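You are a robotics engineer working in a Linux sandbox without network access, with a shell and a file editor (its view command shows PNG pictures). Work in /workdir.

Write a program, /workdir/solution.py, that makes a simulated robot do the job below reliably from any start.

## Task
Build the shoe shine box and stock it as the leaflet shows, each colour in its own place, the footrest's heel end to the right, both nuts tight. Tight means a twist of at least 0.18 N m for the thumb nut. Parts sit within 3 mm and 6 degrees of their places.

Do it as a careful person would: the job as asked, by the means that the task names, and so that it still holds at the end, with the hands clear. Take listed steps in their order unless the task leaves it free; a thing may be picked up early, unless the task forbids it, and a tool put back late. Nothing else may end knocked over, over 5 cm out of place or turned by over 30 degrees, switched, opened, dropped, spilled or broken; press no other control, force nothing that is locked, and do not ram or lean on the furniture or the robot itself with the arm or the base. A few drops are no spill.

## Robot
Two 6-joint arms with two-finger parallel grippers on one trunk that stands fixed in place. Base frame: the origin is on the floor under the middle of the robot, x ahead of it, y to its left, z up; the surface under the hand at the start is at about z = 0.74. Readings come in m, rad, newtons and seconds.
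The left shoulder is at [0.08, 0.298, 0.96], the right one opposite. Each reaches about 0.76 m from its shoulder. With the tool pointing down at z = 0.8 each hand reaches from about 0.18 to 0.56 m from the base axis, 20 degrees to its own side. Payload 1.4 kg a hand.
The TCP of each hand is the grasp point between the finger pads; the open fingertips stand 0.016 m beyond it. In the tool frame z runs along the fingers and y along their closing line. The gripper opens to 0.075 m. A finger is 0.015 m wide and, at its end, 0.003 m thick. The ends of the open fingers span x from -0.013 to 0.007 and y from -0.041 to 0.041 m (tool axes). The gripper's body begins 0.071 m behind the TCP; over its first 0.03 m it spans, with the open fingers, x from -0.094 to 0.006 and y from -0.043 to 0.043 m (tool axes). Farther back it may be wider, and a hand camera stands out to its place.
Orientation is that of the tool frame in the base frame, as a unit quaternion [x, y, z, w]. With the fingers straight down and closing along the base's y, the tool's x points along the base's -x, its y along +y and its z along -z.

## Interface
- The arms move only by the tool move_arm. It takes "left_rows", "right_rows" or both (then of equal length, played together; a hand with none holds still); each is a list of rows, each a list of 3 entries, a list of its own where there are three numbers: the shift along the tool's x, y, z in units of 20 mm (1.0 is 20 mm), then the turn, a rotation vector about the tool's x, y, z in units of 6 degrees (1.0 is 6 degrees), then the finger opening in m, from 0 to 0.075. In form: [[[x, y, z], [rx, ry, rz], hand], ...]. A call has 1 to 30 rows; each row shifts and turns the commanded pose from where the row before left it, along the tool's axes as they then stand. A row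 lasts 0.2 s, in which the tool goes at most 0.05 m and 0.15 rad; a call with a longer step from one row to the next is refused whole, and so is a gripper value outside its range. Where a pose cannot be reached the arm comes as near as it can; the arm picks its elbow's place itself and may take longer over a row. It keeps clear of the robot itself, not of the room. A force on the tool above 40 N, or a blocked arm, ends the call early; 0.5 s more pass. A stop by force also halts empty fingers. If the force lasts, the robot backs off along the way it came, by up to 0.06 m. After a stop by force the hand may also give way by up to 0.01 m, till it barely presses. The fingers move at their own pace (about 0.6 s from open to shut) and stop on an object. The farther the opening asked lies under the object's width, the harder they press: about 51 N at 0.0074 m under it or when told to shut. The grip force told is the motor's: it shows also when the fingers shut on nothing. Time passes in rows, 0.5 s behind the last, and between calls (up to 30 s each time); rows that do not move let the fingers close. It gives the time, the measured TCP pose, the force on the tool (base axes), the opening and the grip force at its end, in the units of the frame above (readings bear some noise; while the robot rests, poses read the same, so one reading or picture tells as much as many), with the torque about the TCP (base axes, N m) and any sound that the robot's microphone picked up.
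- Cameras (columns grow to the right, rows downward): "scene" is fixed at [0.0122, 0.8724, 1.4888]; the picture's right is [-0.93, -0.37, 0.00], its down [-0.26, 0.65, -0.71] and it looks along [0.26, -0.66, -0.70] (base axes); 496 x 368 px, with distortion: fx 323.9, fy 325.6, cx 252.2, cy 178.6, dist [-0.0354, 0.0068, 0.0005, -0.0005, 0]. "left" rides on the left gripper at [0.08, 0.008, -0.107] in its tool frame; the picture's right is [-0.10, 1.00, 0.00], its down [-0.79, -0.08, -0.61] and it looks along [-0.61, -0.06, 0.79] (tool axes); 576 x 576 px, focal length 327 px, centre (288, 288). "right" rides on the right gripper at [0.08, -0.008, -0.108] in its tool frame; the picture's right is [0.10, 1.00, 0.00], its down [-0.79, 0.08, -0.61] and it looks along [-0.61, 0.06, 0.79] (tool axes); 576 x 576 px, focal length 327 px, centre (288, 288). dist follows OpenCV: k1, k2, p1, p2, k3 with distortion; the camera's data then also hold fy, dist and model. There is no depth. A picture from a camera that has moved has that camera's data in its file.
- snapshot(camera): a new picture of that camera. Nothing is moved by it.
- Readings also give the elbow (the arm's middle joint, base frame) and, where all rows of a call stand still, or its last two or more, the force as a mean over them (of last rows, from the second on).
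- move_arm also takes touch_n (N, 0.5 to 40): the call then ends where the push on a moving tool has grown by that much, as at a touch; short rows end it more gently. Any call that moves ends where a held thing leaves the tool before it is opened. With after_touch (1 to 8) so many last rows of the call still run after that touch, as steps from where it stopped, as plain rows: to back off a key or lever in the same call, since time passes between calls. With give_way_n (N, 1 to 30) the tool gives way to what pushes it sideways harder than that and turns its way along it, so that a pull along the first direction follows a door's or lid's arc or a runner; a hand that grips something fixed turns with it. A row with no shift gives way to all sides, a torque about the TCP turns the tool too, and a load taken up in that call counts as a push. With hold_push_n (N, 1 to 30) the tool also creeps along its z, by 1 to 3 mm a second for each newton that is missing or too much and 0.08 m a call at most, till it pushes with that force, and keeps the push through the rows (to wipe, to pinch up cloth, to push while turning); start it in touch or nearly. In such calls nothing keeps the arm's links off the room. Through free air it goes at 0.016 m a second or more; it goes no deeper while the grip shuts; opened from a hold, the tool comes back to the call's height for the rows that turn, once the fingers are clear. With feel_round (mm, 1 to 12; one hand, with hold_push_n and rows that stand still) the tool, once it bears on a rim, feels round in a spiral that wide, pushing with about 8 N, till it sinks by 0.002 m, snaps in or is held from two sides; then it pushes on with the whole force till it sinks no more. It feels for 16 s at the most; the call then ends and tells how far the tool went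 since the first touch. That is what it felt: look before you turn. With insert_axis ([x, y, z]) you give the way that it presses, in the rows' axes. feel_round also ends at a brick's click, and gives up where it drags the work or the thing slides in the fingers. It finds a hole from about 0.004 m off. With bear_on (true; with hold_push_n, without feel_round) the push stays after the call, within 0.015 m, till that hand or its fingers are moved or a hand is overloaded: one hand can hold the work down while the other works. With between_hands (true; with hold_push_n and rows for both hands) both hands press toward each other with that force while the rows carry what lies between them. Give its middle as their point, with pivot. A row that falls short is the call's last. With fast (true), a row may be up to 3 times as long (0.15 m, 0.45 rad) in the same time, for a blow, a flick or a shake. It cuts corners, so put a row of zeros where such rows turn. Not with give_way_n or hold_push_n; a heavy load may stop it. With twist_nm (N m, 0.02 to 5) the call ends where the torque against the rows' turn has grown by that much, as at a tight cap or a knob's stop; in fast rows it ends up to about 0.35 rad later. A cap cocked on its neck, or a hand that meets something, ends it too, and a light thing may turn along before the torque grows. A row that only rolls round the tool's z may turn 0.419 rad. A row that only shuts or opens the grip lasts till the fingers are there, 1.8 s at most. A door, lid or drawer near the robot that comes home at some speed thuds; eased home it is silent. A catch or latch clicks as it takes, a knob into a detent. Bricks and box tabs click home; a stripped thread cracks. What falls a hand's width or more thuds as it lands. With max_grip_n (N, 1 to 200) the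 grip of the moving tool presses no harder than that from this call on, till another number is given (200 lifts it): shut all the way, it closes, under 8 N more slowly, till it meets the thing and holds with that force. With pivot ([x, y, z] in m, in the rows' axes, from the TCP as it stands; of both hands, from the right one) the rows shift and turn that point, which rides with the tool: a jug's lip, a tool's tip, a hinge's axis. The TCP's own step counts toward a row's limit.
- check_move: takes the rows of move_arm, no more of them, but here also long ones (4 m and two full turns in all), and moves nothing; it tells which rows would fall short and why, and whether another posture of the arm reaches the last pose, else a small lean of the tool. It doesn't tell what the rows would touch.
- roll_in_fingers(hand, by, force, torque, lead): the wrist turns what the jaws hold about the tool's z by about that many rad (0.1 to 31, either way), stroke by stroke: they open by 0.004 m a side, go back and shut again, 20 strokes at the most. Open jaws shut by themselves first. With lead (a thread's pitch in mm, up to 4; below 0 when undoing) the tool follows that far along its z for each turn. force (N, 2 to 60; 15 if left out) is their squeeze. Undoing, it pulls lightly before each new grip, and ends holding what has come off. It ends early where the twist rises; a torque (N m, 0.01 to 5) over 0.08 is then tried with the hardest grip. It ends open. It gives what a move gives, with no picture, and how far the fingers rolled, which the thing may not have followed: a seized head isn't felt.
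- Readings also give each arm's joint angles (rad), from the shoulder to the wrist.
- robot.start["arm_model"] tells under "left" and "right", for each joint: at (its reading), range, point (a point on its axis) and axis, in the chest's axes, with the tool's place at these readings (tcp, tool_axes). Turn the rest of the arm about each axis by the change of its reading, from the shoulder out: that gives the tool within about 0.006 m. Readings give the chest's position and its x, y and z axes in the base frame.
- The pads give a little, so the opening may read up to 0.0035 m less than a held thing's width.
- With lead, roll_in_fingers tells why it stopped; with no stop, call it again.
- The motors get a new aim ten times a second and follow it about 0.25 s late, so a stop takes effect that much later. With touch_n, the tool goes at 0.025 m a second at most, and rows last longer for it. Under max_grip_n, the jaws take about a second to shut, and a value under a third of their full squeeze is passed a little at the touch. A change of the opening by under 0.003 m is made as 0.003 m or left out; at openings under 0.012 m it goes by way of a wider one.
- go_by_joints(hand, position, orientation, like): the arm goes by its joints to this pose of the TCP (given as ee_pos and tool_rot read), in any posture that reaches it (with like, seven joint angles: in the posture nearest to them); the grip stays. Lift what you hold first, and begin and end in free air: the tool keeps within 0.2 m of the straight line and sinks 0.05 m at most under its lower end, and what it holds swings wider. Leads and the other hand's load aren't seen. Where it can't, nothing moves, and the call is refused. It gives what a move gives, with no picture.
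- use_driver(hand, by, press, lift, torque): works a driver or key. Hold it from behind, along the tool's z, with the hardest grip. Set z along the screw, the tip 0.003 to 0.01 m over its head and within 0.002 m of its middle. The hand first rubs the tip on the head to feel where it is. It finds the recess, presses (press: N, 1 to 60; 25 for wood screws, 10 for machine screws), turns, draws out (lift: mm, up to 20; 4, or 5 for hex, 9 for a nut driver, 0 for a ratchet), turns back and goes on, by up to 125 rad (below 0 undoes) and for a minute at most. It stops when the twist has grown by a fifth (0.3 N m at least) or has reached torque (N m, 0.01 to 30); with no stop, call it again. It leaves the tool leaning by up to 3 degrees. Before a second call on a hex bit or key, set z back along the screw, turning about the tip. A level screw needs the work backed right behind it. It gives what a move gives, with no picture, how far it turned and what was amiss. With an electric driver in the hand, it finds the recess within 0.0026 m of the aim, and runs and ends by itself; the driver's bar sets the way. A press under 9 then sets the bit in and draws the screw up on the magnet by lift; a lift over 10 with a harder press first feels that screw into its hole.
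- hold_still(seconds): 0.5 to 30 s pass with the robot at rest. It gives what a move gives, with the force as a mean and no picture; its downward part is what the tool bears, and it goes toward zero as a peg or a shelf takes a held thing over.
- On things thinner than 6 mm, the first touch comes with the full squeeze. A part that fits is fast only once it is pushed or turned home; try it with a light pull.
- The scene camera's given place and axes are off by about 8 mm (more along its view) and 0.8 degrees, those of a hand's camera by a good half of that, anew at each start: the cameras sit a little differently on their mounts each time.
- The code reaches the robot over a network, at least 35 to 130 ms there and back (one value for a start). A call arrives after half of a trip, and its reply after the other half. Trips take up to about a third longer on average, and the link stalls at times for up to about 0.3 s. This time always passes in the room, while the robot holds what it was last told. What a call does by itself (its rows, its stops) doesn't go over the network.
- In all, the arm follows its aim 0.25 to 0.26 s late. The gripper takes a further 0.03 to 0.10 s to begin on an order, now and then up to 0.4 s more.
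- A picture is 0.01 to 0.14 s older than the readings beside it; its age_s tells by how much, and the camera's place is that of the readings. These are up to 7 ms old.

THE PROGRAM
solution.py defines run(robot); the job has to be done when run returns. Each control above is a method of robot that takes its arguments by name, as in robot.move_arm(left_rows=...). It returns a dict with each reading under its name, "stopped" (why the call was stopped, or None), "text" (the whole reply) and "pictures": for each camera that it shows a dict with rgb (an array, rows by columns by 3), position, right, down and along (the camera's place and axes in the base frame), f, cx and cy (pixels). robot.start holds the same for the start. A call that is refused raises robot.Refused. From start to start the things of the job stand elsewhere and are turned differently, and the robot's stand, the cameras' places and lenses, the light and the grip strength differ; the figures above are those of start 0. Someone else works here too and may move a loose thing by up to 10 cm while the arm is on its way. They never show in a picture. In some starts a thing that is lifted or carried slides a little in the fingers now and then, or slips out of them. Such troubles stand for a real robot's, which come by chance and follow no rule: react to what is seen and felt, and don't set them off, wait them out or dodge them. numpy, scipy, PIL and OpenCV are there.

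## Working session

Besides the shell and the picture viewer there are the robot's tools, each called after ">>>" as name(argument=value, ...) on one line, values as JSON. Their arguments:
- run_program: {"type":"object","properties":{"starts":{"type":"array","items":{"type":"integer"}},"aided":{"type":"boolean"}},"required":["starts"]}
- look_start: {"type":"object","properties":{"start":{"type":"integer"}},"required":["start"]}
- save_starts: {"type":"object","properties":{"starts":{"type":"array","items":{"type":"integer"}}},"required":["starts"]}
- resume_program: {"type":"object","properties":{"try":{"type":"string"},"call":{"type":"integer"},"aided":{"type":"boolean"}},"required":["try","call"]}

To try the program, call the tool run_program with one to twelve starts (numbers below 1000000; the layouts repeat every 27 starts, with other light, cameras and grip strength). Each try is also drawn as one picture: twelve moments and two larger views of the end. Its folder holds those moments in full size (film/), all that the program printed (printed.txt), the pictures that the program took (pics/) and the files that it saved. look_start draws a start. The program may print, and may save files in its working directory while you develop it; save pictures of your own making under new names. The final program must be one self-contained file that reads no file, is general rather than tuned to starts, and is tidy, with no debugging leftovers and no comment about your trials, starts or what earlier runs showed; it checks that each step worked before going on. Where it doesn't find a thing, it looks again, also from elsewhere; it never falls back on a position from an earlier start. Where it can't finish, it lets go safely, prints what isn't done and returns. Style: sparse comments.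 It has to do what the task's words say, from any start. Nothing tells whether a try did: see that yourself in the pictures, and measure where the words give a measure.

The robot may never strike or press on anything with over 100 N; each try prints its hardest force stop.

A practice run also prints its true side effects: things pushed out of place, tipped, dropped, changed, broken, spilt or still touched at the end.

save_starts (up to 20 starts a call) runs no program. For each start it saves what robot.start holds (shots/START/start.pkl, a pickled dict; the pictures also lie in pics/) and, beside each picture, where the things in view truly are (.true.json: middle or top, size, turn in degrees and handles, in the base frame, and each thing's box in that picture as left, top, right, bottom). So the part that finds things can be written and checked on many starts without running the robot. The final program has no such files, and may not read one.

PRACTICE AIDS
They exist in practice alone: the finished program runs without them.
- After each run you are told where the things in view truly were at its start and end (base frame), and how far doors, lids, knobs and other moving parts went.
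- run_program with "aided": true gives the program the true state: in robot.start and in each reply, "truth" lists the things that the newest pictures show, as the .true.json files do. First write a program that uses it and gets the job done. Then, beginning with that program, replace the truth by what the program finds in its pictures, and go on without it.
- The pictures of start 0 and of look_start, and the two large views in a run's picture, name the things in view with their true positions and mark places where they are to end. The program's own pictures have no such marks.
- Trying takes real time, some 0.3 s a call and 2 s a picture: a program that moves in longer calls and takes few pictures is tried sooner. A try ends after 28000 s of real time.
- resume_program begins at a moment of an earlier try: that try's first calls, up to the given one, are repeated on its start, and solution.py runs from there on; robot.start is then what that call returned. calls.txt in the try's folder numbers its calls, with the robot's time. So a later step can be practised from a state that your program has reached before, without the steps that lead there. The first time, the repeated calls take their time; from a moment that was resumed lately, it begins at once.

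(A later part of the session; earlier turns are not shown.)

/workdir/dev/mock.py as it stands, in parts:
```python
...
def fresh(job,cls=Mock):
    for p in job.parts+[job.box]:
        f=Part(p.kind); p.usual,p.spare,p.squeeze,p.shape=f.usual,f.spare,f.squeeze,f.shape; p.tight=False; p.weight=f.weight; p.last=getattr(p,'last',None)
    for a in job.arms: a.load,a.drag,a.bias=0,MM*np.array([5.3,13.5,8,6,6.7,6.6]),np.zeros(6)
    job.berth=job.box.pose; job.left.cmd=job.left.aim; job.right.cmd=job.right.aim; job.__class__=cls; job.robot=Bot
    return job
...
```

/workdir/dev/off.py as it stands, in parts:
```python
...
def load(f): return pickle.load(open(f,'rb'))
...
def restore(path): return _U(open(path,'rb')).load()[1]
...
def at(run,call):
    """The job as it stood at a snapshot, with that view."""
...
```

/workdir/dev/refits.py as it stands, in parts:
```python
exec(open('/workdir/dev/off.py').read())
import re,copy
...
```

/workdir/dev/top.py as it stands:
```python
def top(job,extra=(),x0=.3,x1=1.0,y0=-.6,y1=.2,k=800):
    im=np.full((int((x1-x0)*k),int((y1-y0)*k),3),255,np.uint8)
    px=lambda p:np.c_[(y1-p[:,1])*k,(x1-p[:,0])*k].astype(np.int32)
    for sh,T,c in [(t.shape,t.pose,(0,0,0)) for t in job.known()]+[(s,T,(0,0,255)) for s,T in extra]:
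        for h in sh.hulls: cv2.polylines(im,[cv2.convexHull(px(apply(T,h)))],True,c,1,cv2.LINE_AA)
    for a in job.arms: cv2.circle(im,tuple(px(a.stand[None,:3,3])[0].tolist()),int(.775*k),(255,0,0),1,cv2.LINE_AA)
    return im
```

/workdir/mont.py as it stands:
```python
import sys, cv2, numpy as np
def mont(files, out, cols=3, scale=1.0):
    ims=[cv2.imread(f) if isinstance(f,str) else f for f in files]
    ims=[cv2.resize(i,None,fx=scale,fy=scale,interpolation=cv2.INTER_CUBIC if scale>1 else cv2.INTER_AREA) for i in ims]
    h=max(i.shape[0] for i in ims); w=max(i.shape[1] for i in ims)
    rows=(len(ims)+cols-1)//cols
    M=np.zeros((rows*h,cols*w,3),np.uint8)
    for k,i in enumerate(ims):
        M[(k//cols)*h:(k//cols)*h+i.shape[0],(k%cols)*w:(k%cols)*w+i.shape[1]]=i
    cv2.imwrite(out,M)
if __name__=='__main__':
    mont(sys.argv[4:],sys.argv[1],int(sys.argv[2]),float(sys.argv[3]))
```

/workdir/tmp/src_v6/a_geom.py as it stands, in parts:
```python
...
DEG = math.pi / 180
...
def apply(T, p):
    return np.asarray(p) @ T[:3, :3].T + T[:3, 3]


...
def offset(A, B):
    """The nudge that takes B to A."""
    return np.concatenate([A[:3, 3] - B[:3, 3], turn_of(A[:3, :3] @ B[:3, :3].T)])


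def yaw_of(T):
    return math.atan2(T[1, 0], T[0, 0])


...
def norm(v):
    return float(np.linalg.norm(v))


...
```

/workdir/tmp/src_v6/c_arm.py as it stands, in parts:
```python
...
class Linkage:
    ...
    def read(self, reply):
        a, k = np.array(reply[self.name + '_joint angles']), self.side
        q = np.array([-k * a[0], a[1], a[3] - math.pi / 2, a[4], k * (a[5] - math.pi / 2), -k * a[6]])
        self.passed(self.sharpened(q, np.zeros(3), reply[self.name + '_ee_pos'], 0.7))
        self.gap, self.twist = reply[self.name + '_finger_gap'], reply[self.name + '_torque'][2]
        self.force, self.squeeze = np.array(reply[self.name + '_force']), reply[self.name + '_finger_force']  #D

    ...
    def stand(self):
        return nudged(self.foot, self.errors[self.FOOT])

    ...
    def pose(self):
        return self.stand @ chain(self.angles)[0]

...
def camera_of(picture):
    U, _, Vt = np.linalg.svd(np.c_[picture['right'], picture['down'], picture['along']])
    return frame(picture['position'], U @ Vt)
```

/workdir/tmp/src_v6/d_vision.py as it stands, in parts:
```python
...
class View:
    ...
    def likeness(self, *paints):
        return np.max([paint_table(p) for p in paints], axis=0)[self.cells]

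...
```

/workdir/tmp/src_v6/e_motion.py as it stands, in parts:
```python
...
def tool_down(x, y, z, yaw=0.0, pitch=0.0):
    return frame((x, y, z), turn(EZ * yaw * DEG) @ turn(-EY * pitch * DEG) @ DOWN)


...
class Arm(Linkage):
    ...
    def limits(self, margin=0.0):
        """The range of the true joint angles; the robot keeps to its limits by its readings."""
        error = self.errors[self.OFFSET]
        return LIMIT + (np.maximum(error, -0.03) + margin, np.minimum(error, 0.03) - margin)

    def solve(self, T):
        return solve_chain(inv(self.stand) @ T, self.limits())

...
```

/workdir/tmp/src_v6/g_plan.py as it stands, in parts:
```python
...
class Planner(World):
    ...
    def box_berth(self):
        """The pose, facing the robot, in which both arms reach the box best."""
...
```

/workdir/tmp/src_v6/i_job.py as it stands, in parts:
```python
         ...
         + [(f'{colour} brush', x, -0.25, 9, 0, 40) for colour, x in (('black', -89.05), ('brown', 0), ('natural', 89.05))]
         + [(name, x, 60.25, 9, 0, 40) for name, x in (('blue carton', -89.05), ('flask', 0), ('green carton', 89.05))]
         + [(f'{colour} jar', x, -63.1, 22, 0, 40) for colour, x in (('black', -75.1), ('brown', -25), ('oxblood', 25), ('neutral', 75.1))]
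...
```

```bash
cd /workdir && export OMP_NUM_THREADS=1 OPENBLAS_NUM_THREADS=1 && grep -H "stroke" runs/028_*/log.txt | cut -c10-; cat > tmp/t.py <<'E'
exec(open('/workdir/dev/mock.py').read()); exec(open('/workdir/dev/top.py').read())
for f in sorted(glob.glob('runs/02[078]*/box.pk')+glob.glob('runs/02[14]*/box.pk')+glob.glob('runs/018*/box.pk')):
    job=fresh(restore(f)); B=job.box_berth()
    print(f[5:-7],np.round([norm((apply(T,(-.153*a.side,0,0))-a.stand[:3,3])[:2]) for T in (job.box.pose,B) for a in job.arms],3),job.box.pose[:2,3],round(yaw_of(job.box.pose)/DEG),[a.errors[3].round(3) for a in job.arms])
job,v=at('028_start74',814); print([norm((apply(job.box.pose,(-.153*a.side,0,0))-a.stand[:3,3])[:2]) for a in job.arms],offset(job.box.pose,restore('runs/028_start74/box.pk').box.pose)*1e3)
a=job.right; print(a.errors[:6]*1e3, a.limits())
for r in np.arange(.3,.46,.01):
    print(round(r,2),[round(float(a.solve(tool_down(.06+r,-.3,.74+.134+.012+.008,0,l))[1]),3) for l in (0,3,6,9,12)])
mont([top(job,x0=.1,x1=.9,y0=-.65,y1=.65)],'tmp/a.png',1,1)
E
timeout 550 python3 tmp/t.py
```

```text
start59/log.txt:[615] stroke left 19 0.0
start59/log.txt:[780] stroke right 19 0.0
start60/log.txt:[721] stroke left 19 0.0
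start60/log.txt:[809] stroke right 19 0.0
start67/log.txt:[841] stroke left 19 0.0
start67/log.txt:[1127] stroke right 19 0.0
start71/log.txt:[740] stroke left 19 0.0
start71/log.txt:[958] stroke right 19 0.0
start74/log.txt:[668] stroke left 19 0.0
start75/log.txt:[755] stroke left 19 0.0
start75/log.txt:[857] stroke right 19 0.0
start78/log.txt:[731] stroke left 19 0.0
start78/log.txt:[817] stroke right 19 0.0
018_start25 [0.47 0.35 0.46 0.34] [ 0.43 -0.12] -98 [np.float64(0.035), np.float64(-0.005)]
018_start7 [0.37 0.4  0.37 0.4 ] [0.41 0.  ] -87 [np.float64(0.043), np.float64(-0.043)]
020_start14 [0.43 0.43 0.45 0.43] [ 0.46 -0.02] -89 [np.float64(-0.015), np.float64(0.0)]
020_start18 [0.37 0.34 0.37 0.34] [0.38 0.01] -90 [np.float64(-0.085), np.float64(0.066)]
020_start3 [0.39 0.34 0.4  0.34] [ 0.39 -0.04] -95 [np.float64(0.021), np.float64(0.014)]
021_start1 [0.35 0.4  0.35 0.4 ] [0.4  0.05] -87 [np.float64(-0.049), np.float64(-0.031)]
021_start2 [0.4  0.46 0.4  0.46] [0.46 0.06] -88 [np.float64(0.048), np.float64(-0.023)]
021_start4 [0.38 0.44 0.38 0.44] [0.44 0.05] -88 [np.float64(0.043), np.float64(-0.037)]
024_start0 [0.3  0.44 0.31 0.44] [0.35 0.19] -95 [np.float64(0.048), np.float64(0.007)]
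024_start11 [0.34 0.46 0.34 0.46] [0.4  0.16] -91 [np.float64(0.011), np.float64(0.015)]
024_start4 [0.37 0.41 0.37 0.42] [0.42 0.05] -93 [np.float64(0.044), np.float64(-0.043)]
024_start5 [0.36 0.38 0.36 0.38] [0.4  0.02] -87 [np.float64(-0.046), np.float64(-0.006)]
027_start10 [0.35 0.36 0.35 0.36] [0.38 0.  ] -89 [np.float64(-0.03), np.float64(-0.0)]
027_start13 [0.35 0.36 0.35 0.36] [ 0.38 -0.01] -90 [np.float64(0.085), np.float64(-0.015)]
027_start15 [0.4  0.38 0.4  0.38] [ 0.42 -0.01] -95 [np.float64(0.039), np.float64(-0.019)]
027_start16 [0.34 0.36 0.34 0.37] [0.38 0.03] -89 [np.float64(0.062), np.float64(0.032)]
027_start17 [0.34 0.41 0.34 0.41] [0.41 0.02] -81 [np.float64(0.025), np.float64(-0.012)]
027_start19 [0.38 0.34 0.38 0.34] [ 0.38 -0.04] -90 [np.float64(0.041), np.float64(0.053)]
027_start20 [0.42 0.43 0.4  0.49] [0.45 0.04] -96 [np.float64(0.017), np.float64(-0.042)]
027_start21 [0.41 0.38 0.41 0.38] [ 0.42 -0.01] -94 [np.float64(-0.054), np.float64(-0.016)]
027_start22 [0.36 0.35 0.36 0.35] [ 0.38 -0.  ] -92 [np.float64(0.017), np.float64(-0.022)]
027_start24 [0.32 0.4  0.32 0.41] [0.38 0.09] -92 [np.float64(0.06), np.float64(0.001)]
027_start6 [0.35 0.36 0.35 0.36] [0.38 0.  ] -90 [np.float64(-0.008), np.float64(-0.04)]
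027_start8 [0.4 0.4 0.4 0.4] [ 0.43 -0.02] -90 [np.float64(0.119), np.float64(0.02)]
028_start54 [0.3  0.45 0.3  0.45] [0.35 0.19] -94 [np.float64(0.051), np.float64(0.007)]
028_start59 [0.37 0.36 0.37 0.36] [0.39 0.  ] -90 [np.float64(-0.052), np.float64(-0.0)]
028_start60 [0.36 0.36 0.36 0.36] [ 0.39 -0.01] -89 [np.float64(-0.003), np.float64(-0.042)]
028_start62 [0.4 0.4 0.4 0.4] [ 0.43 -0.  ] -91 [np.float64(0.122), np.float64(0.021)]
028_start65 [0.34 0.45 0.34 0.45] [0.4  0.16] -92 [np.float64(0.004), np.float64(0.019)]
028_start67 [0.34 0.36 0.34 0.36] [0.38 0.  ] -89 [np.float64(0.082), np.float64(-0.018)]
028_start71 [0.34 0.39 0.33 0.4 ] [0.39 0.02] -83 [np.float64(0.047), np.float64(-0.013)]
028_start73 [0.38 0.34 0.38 0.34] [ 0.39 -0.04] -91 [np.float64(0.051), np.float64(0.057)]
028_start74 [0.41 0.5  0.4  0.49] [0.48 0.06] -81 [np.float64(0.014), np.float64(-0.037)]
028_start75 [0.41 0.37 0.41 0.37] [ 0.42 -0.02] -94 [np.float64(-0.059), np.float64(-0.01)]
028_start76 [0.36 0.35 0.36 0.35] [ 0.38 -0.01] -92 [np.float64(0.018), np.float64(-0.023)]
028_start78 [0.32 0.41 0.32 0.41] [0.38 0.09] -88 [np.float64(0.063), np.float64(0.008)]
[0.40683079192646604, 0.501112375087954] [ 0.24  0.7   0.    0.    0.   -4.29]
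[ 13.56  -5.7    0.67 -45.92   3.78 -25.11] [[-1.69 -1.54 -1.22 -1.57 -1.53 -2.08]
 [ 1.71  2.05  1.48  1.49  1.54  2.03]]
0.3 [0.461, 0.521, 0.582, 0.642, 0.703]
0.31 [0.447, 0.509, 0.572, 0.634, 0.697]
0.32 [0.432, 0.496, 0.56, 0.624, 0.689]
0.33 [0.416, 0.481, 0.547, 0.613, 0.68]
0.34 [0.397, 0.465, 0.533, 0.601, 0.669]
0.35 [0.378, 0.448, 0.517, 0.587, 0.657]
0.36 [0.356, 0.428, 0.5, 0.572, 0.644]
0.37 [0.333, 0.407, 0.481, 0.555, 0.629]
0.38 [0.307, 0.384, 0.461, 0.537, 0.612]
0.39 [0.279, 0.359, 0.438, 0.517, 0.594]
0.4 [0.247, 0.332, 0.414, 0.495, 0.575]
0.41 [0.212, 0.301, 0.387, 0.471, 0.554]
0.42 [0.172, 0.267, 0.357, 0.445, 0.53]
0.43 [0.126, 0.228, 0.324, 0.416, 0.505]
0.44 [0.068, 0.183, 0.286, 0.384, 0.477]
0.45 [-0.011, 0.128, 0.243, 0.347, 0.445]
0.46 [-0.211, 0.055, 0.191, 0.306, 0.41]
```

View /workdir/tmp/a.png

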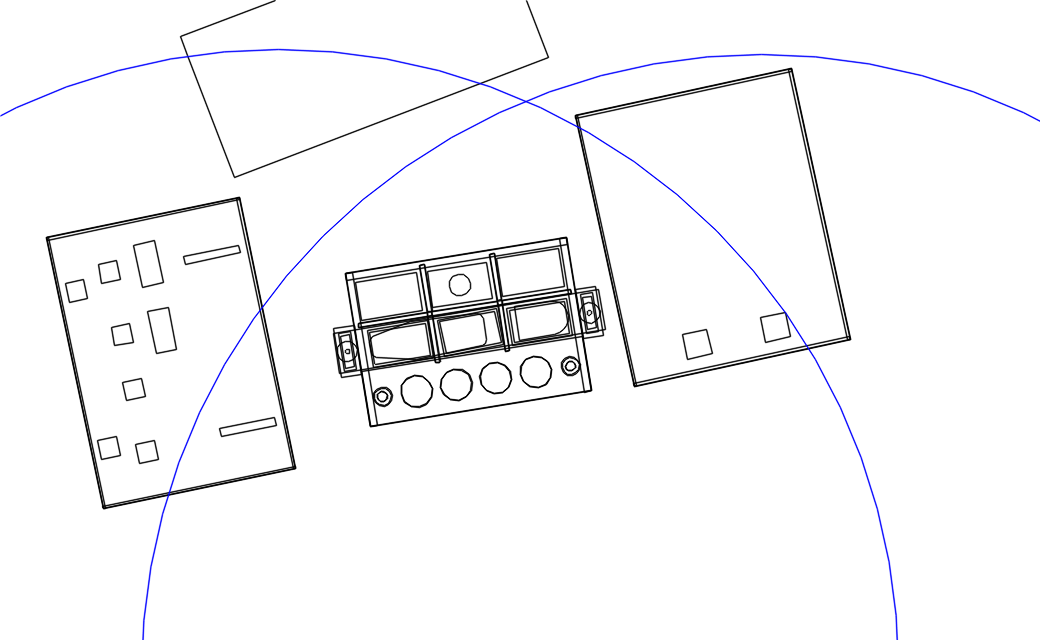

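```bash
cd /workdir && export OMP_NUM_THREADS=1 OPENBLAS_NUM_THREADS=1 && cat > tmp/t.py <<'E'
exec(open('/workdir/dev/mock.py').read())
VERBOSE=False
ims=[]
for run in ['028_start74','028_start54','028_start65','028_start60','028_start71','028_start73']:
    job=restore(f'runs/{run}/box.pk'); d=f'runs/{run}'
    f=sorted(glob.glob(d+'/pics/*scene*.png'))[0]; j=json.load(open(f[:-4]+'.json')); im=cv2.imread(f); T=camera_of(j)
    g=np.mgrid[.45:-.4:-.002,.9:-.9:-.002].transpose(1,2,0); P=apply(job.aisle,np.dstack([g,0*g[...,:1]]))
    x=(P-T[:3,3])@T[:3,:3]; uv=x[...,:2]/x[...,2:]; uv=uv*(1-.035*(uv**2).sum(-1,keepdims=True))*j['f']+(j['cx'],j['cy'])
    o=cv2.remap(im,uv.astype(np.float32),None,cv2.INTER_LINEAR)
    for xx,c in ((-.19,(0,0,255)),(-.25,(0,255,0))): o[int((.45-xx)/.002),::3]=c
    ims.append(o[100:])
mont(ims,'tmp/a.png',2,.8)
E
timeout 550 python3 tmp/t.py
```

```text
(no output)
```

View /workdir/tmp/a.png

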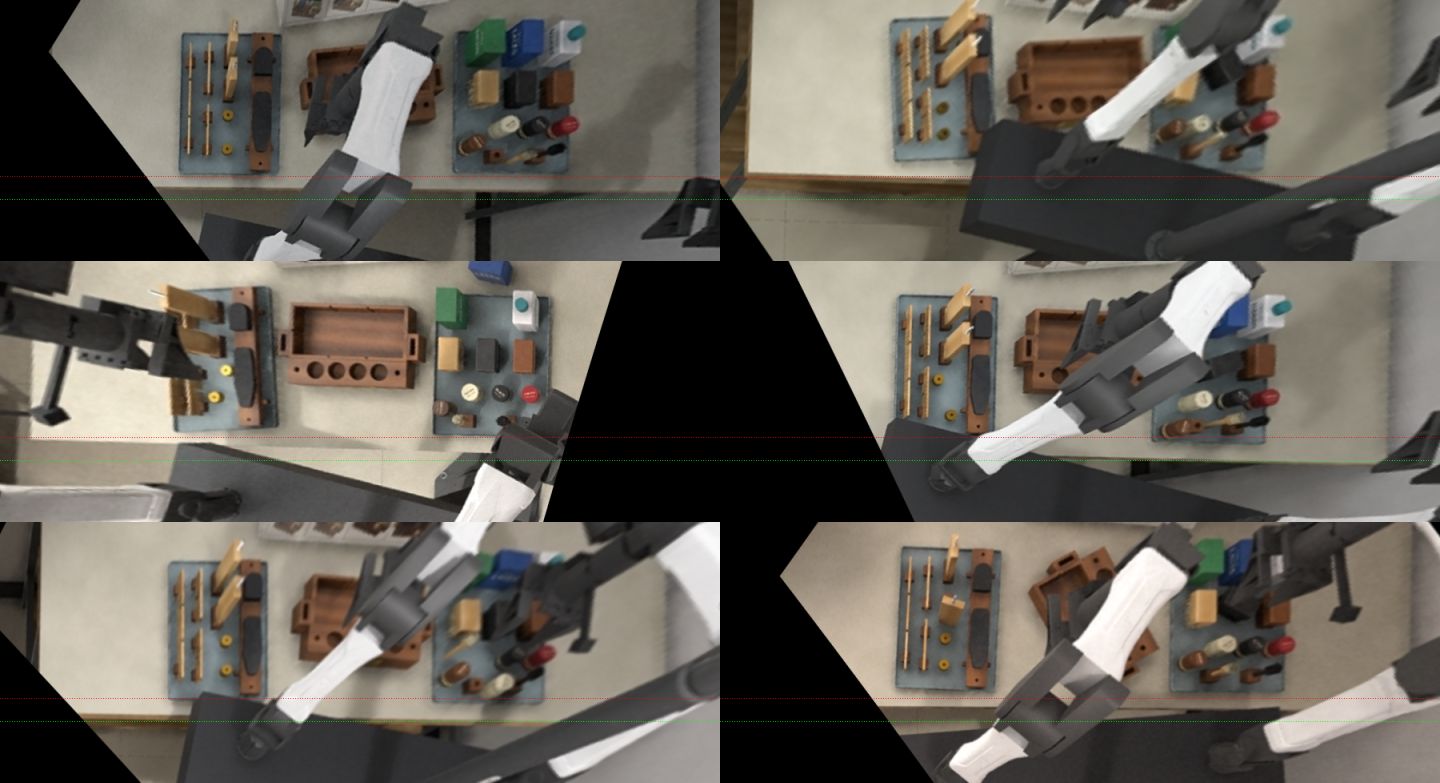

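```bash
cd /workdir && export OMP_NUM_THREADS=1 OPENBLAS_NUM_THREADS=1 && grep -h -B3 "felt" runs/02[078]*/log.txt | grep -E "felt|wrigg" | sed 's/  */ /g; s/\[ /[/g' | cut -c1-70 | paste - - | head -30; cat > tmp/t.py <<'E'
exec(open('/workdir/dev/off.py').read())
VERBOSE=False
ims=[]
for run,cs,name in (('028_start65',(241,245,256,260,299,333,338),'blue carton'),('028_start71',(216,221,232,236,271,284,288),'blue carton'),('028_start78',(364,368,380),'green carton'),('028_start71',(271,284,288),'green carton')):
  for c in cs:
    job,v=at(run,c); p=[p for p in job.parts if p.name==name][0]
    like=cv2.blur(v.likeness(p.colour),(41,41)); y,x=np.unravel_index(like.argmax(),like.shape)
    x,y=np.clip(x,100,476),np.clip(y,90,310)
    im=cv2.resize(v.rgb[y-90:y+90,x-100:x+100][::-1,::-1,::-1],None,fx=1.4,fy=1.4,interpolation=cv2.INTER_CUBIC); cv2.putText(im,f'{run[-2:]}:{c}',(3,15),0,.5,(0,0,255)); ims.append(im)
mont(ims,'tmp/a.png',5,1)
E
timeout 550 python3 tmp/t.py
```

```text
[74] felt [8.2 6.1 15.9 28.1 -46.7 -7.3] [0.4 1. -0.1]	[89] felt [7. 7. 15.9 71.7 -100.3 -9. ] [4.3 -2.5 2.2]
[184] felt [0.7 1.1 0.1 -2.5 14.6 -1.9] [0.7 -0.7 1. ]	[208] felt [-0.1 0.6 17.6 103.8 9.6 -0.4] [2.1 -3.1 -0.9]
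[280] felt [0.6 4. 11.9 99.4 9.4 1.1] [0.8 -0.7 0.6]	[298] felt [2.7 3.6 31.2 78.1 -63.3 2.9] [0.9 0.1 0.2]
[311] felt [1.8 -1.7 5.8 3.6 2.4 -4.4] [0.2 0.5 -0.7]	[1011] felt [-0.8 1.7 9.6 -13.3 8.4 -1. ] [-0.6 -0.2 -0.8]
[90] felt [4. 3.4 17.4 21.4 -57.8 -16.8] [-1.1 1. 0.5]	[132] felt [-0.1 2.5 17.2 20.8 -52.2 -10. ] [-1.3 1.1 1.6]
[163] felt [1.3 3.1 17. 27.5 -55.5 -13.6] [-0.6 0.2 0.1]	[239] felt [0.7 2. 17.7 9.6 -25.9 -2.2] [0.6 -1.4 3.3]
[264] felt [0.1 2. 17.7 28.2 -63.1 -15. ] [-1.4 1.7 1. ]	[298] felt [2.2 2. 17.2 30.5 -55.8 -7.4] [-1. 0.4 0.2]
[327] felt [-6.4 6.7 17.4 28.4 40. -3.3] [-0.8 -0.3 0.6]	[362] felt [0.3 -0.6 -0.3 -27.6 -21.1 2.5] [0.7 0.3 0.4]
[699] felt [5.3 1.8 8.4 2.2 -23.4 0. ] [-0.7 0.5 -0.1]	[906] felt [1.7 -0.3 -0.6 -8.4 0.3 -1.4] [0.5 0.3 1. ]
[618] wriggled [-0.8 2.7 26.1 18.3 -1.2 1.3] [1.4 -0.5 -1.4]	[621] felt [-1.9 3.5 26. 54.5 -3.1 3.1] [2.2 -0.5 1.6]
[520] wriggled [-1.6 5.2 28. 16.6 20.5 -0. ] [5.3 6.3 1.4]	[523] felt [-5.4 10.2 27.6 80.6 75.9 -0. ] [-2.6 -5.2 -1. ]
[519] wriggled [-1.7 2.7 27.6 11.2 8.8 -0. ] [-0.3 -0.5 1.5]	[522] felt [-2.3 5.8 27.9 39.7 20.4 -0. ] [-0.9 -1.9 2.2]
[646] wriggled [4.4 6.4 26.9 19.7 -20.1 -3.4] [2.9 -3.9 0.9]	[649] felt [4.6 6.5 25.8 34.9 -20.5 -0.9] [1.4 -0.7 2.4]
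```

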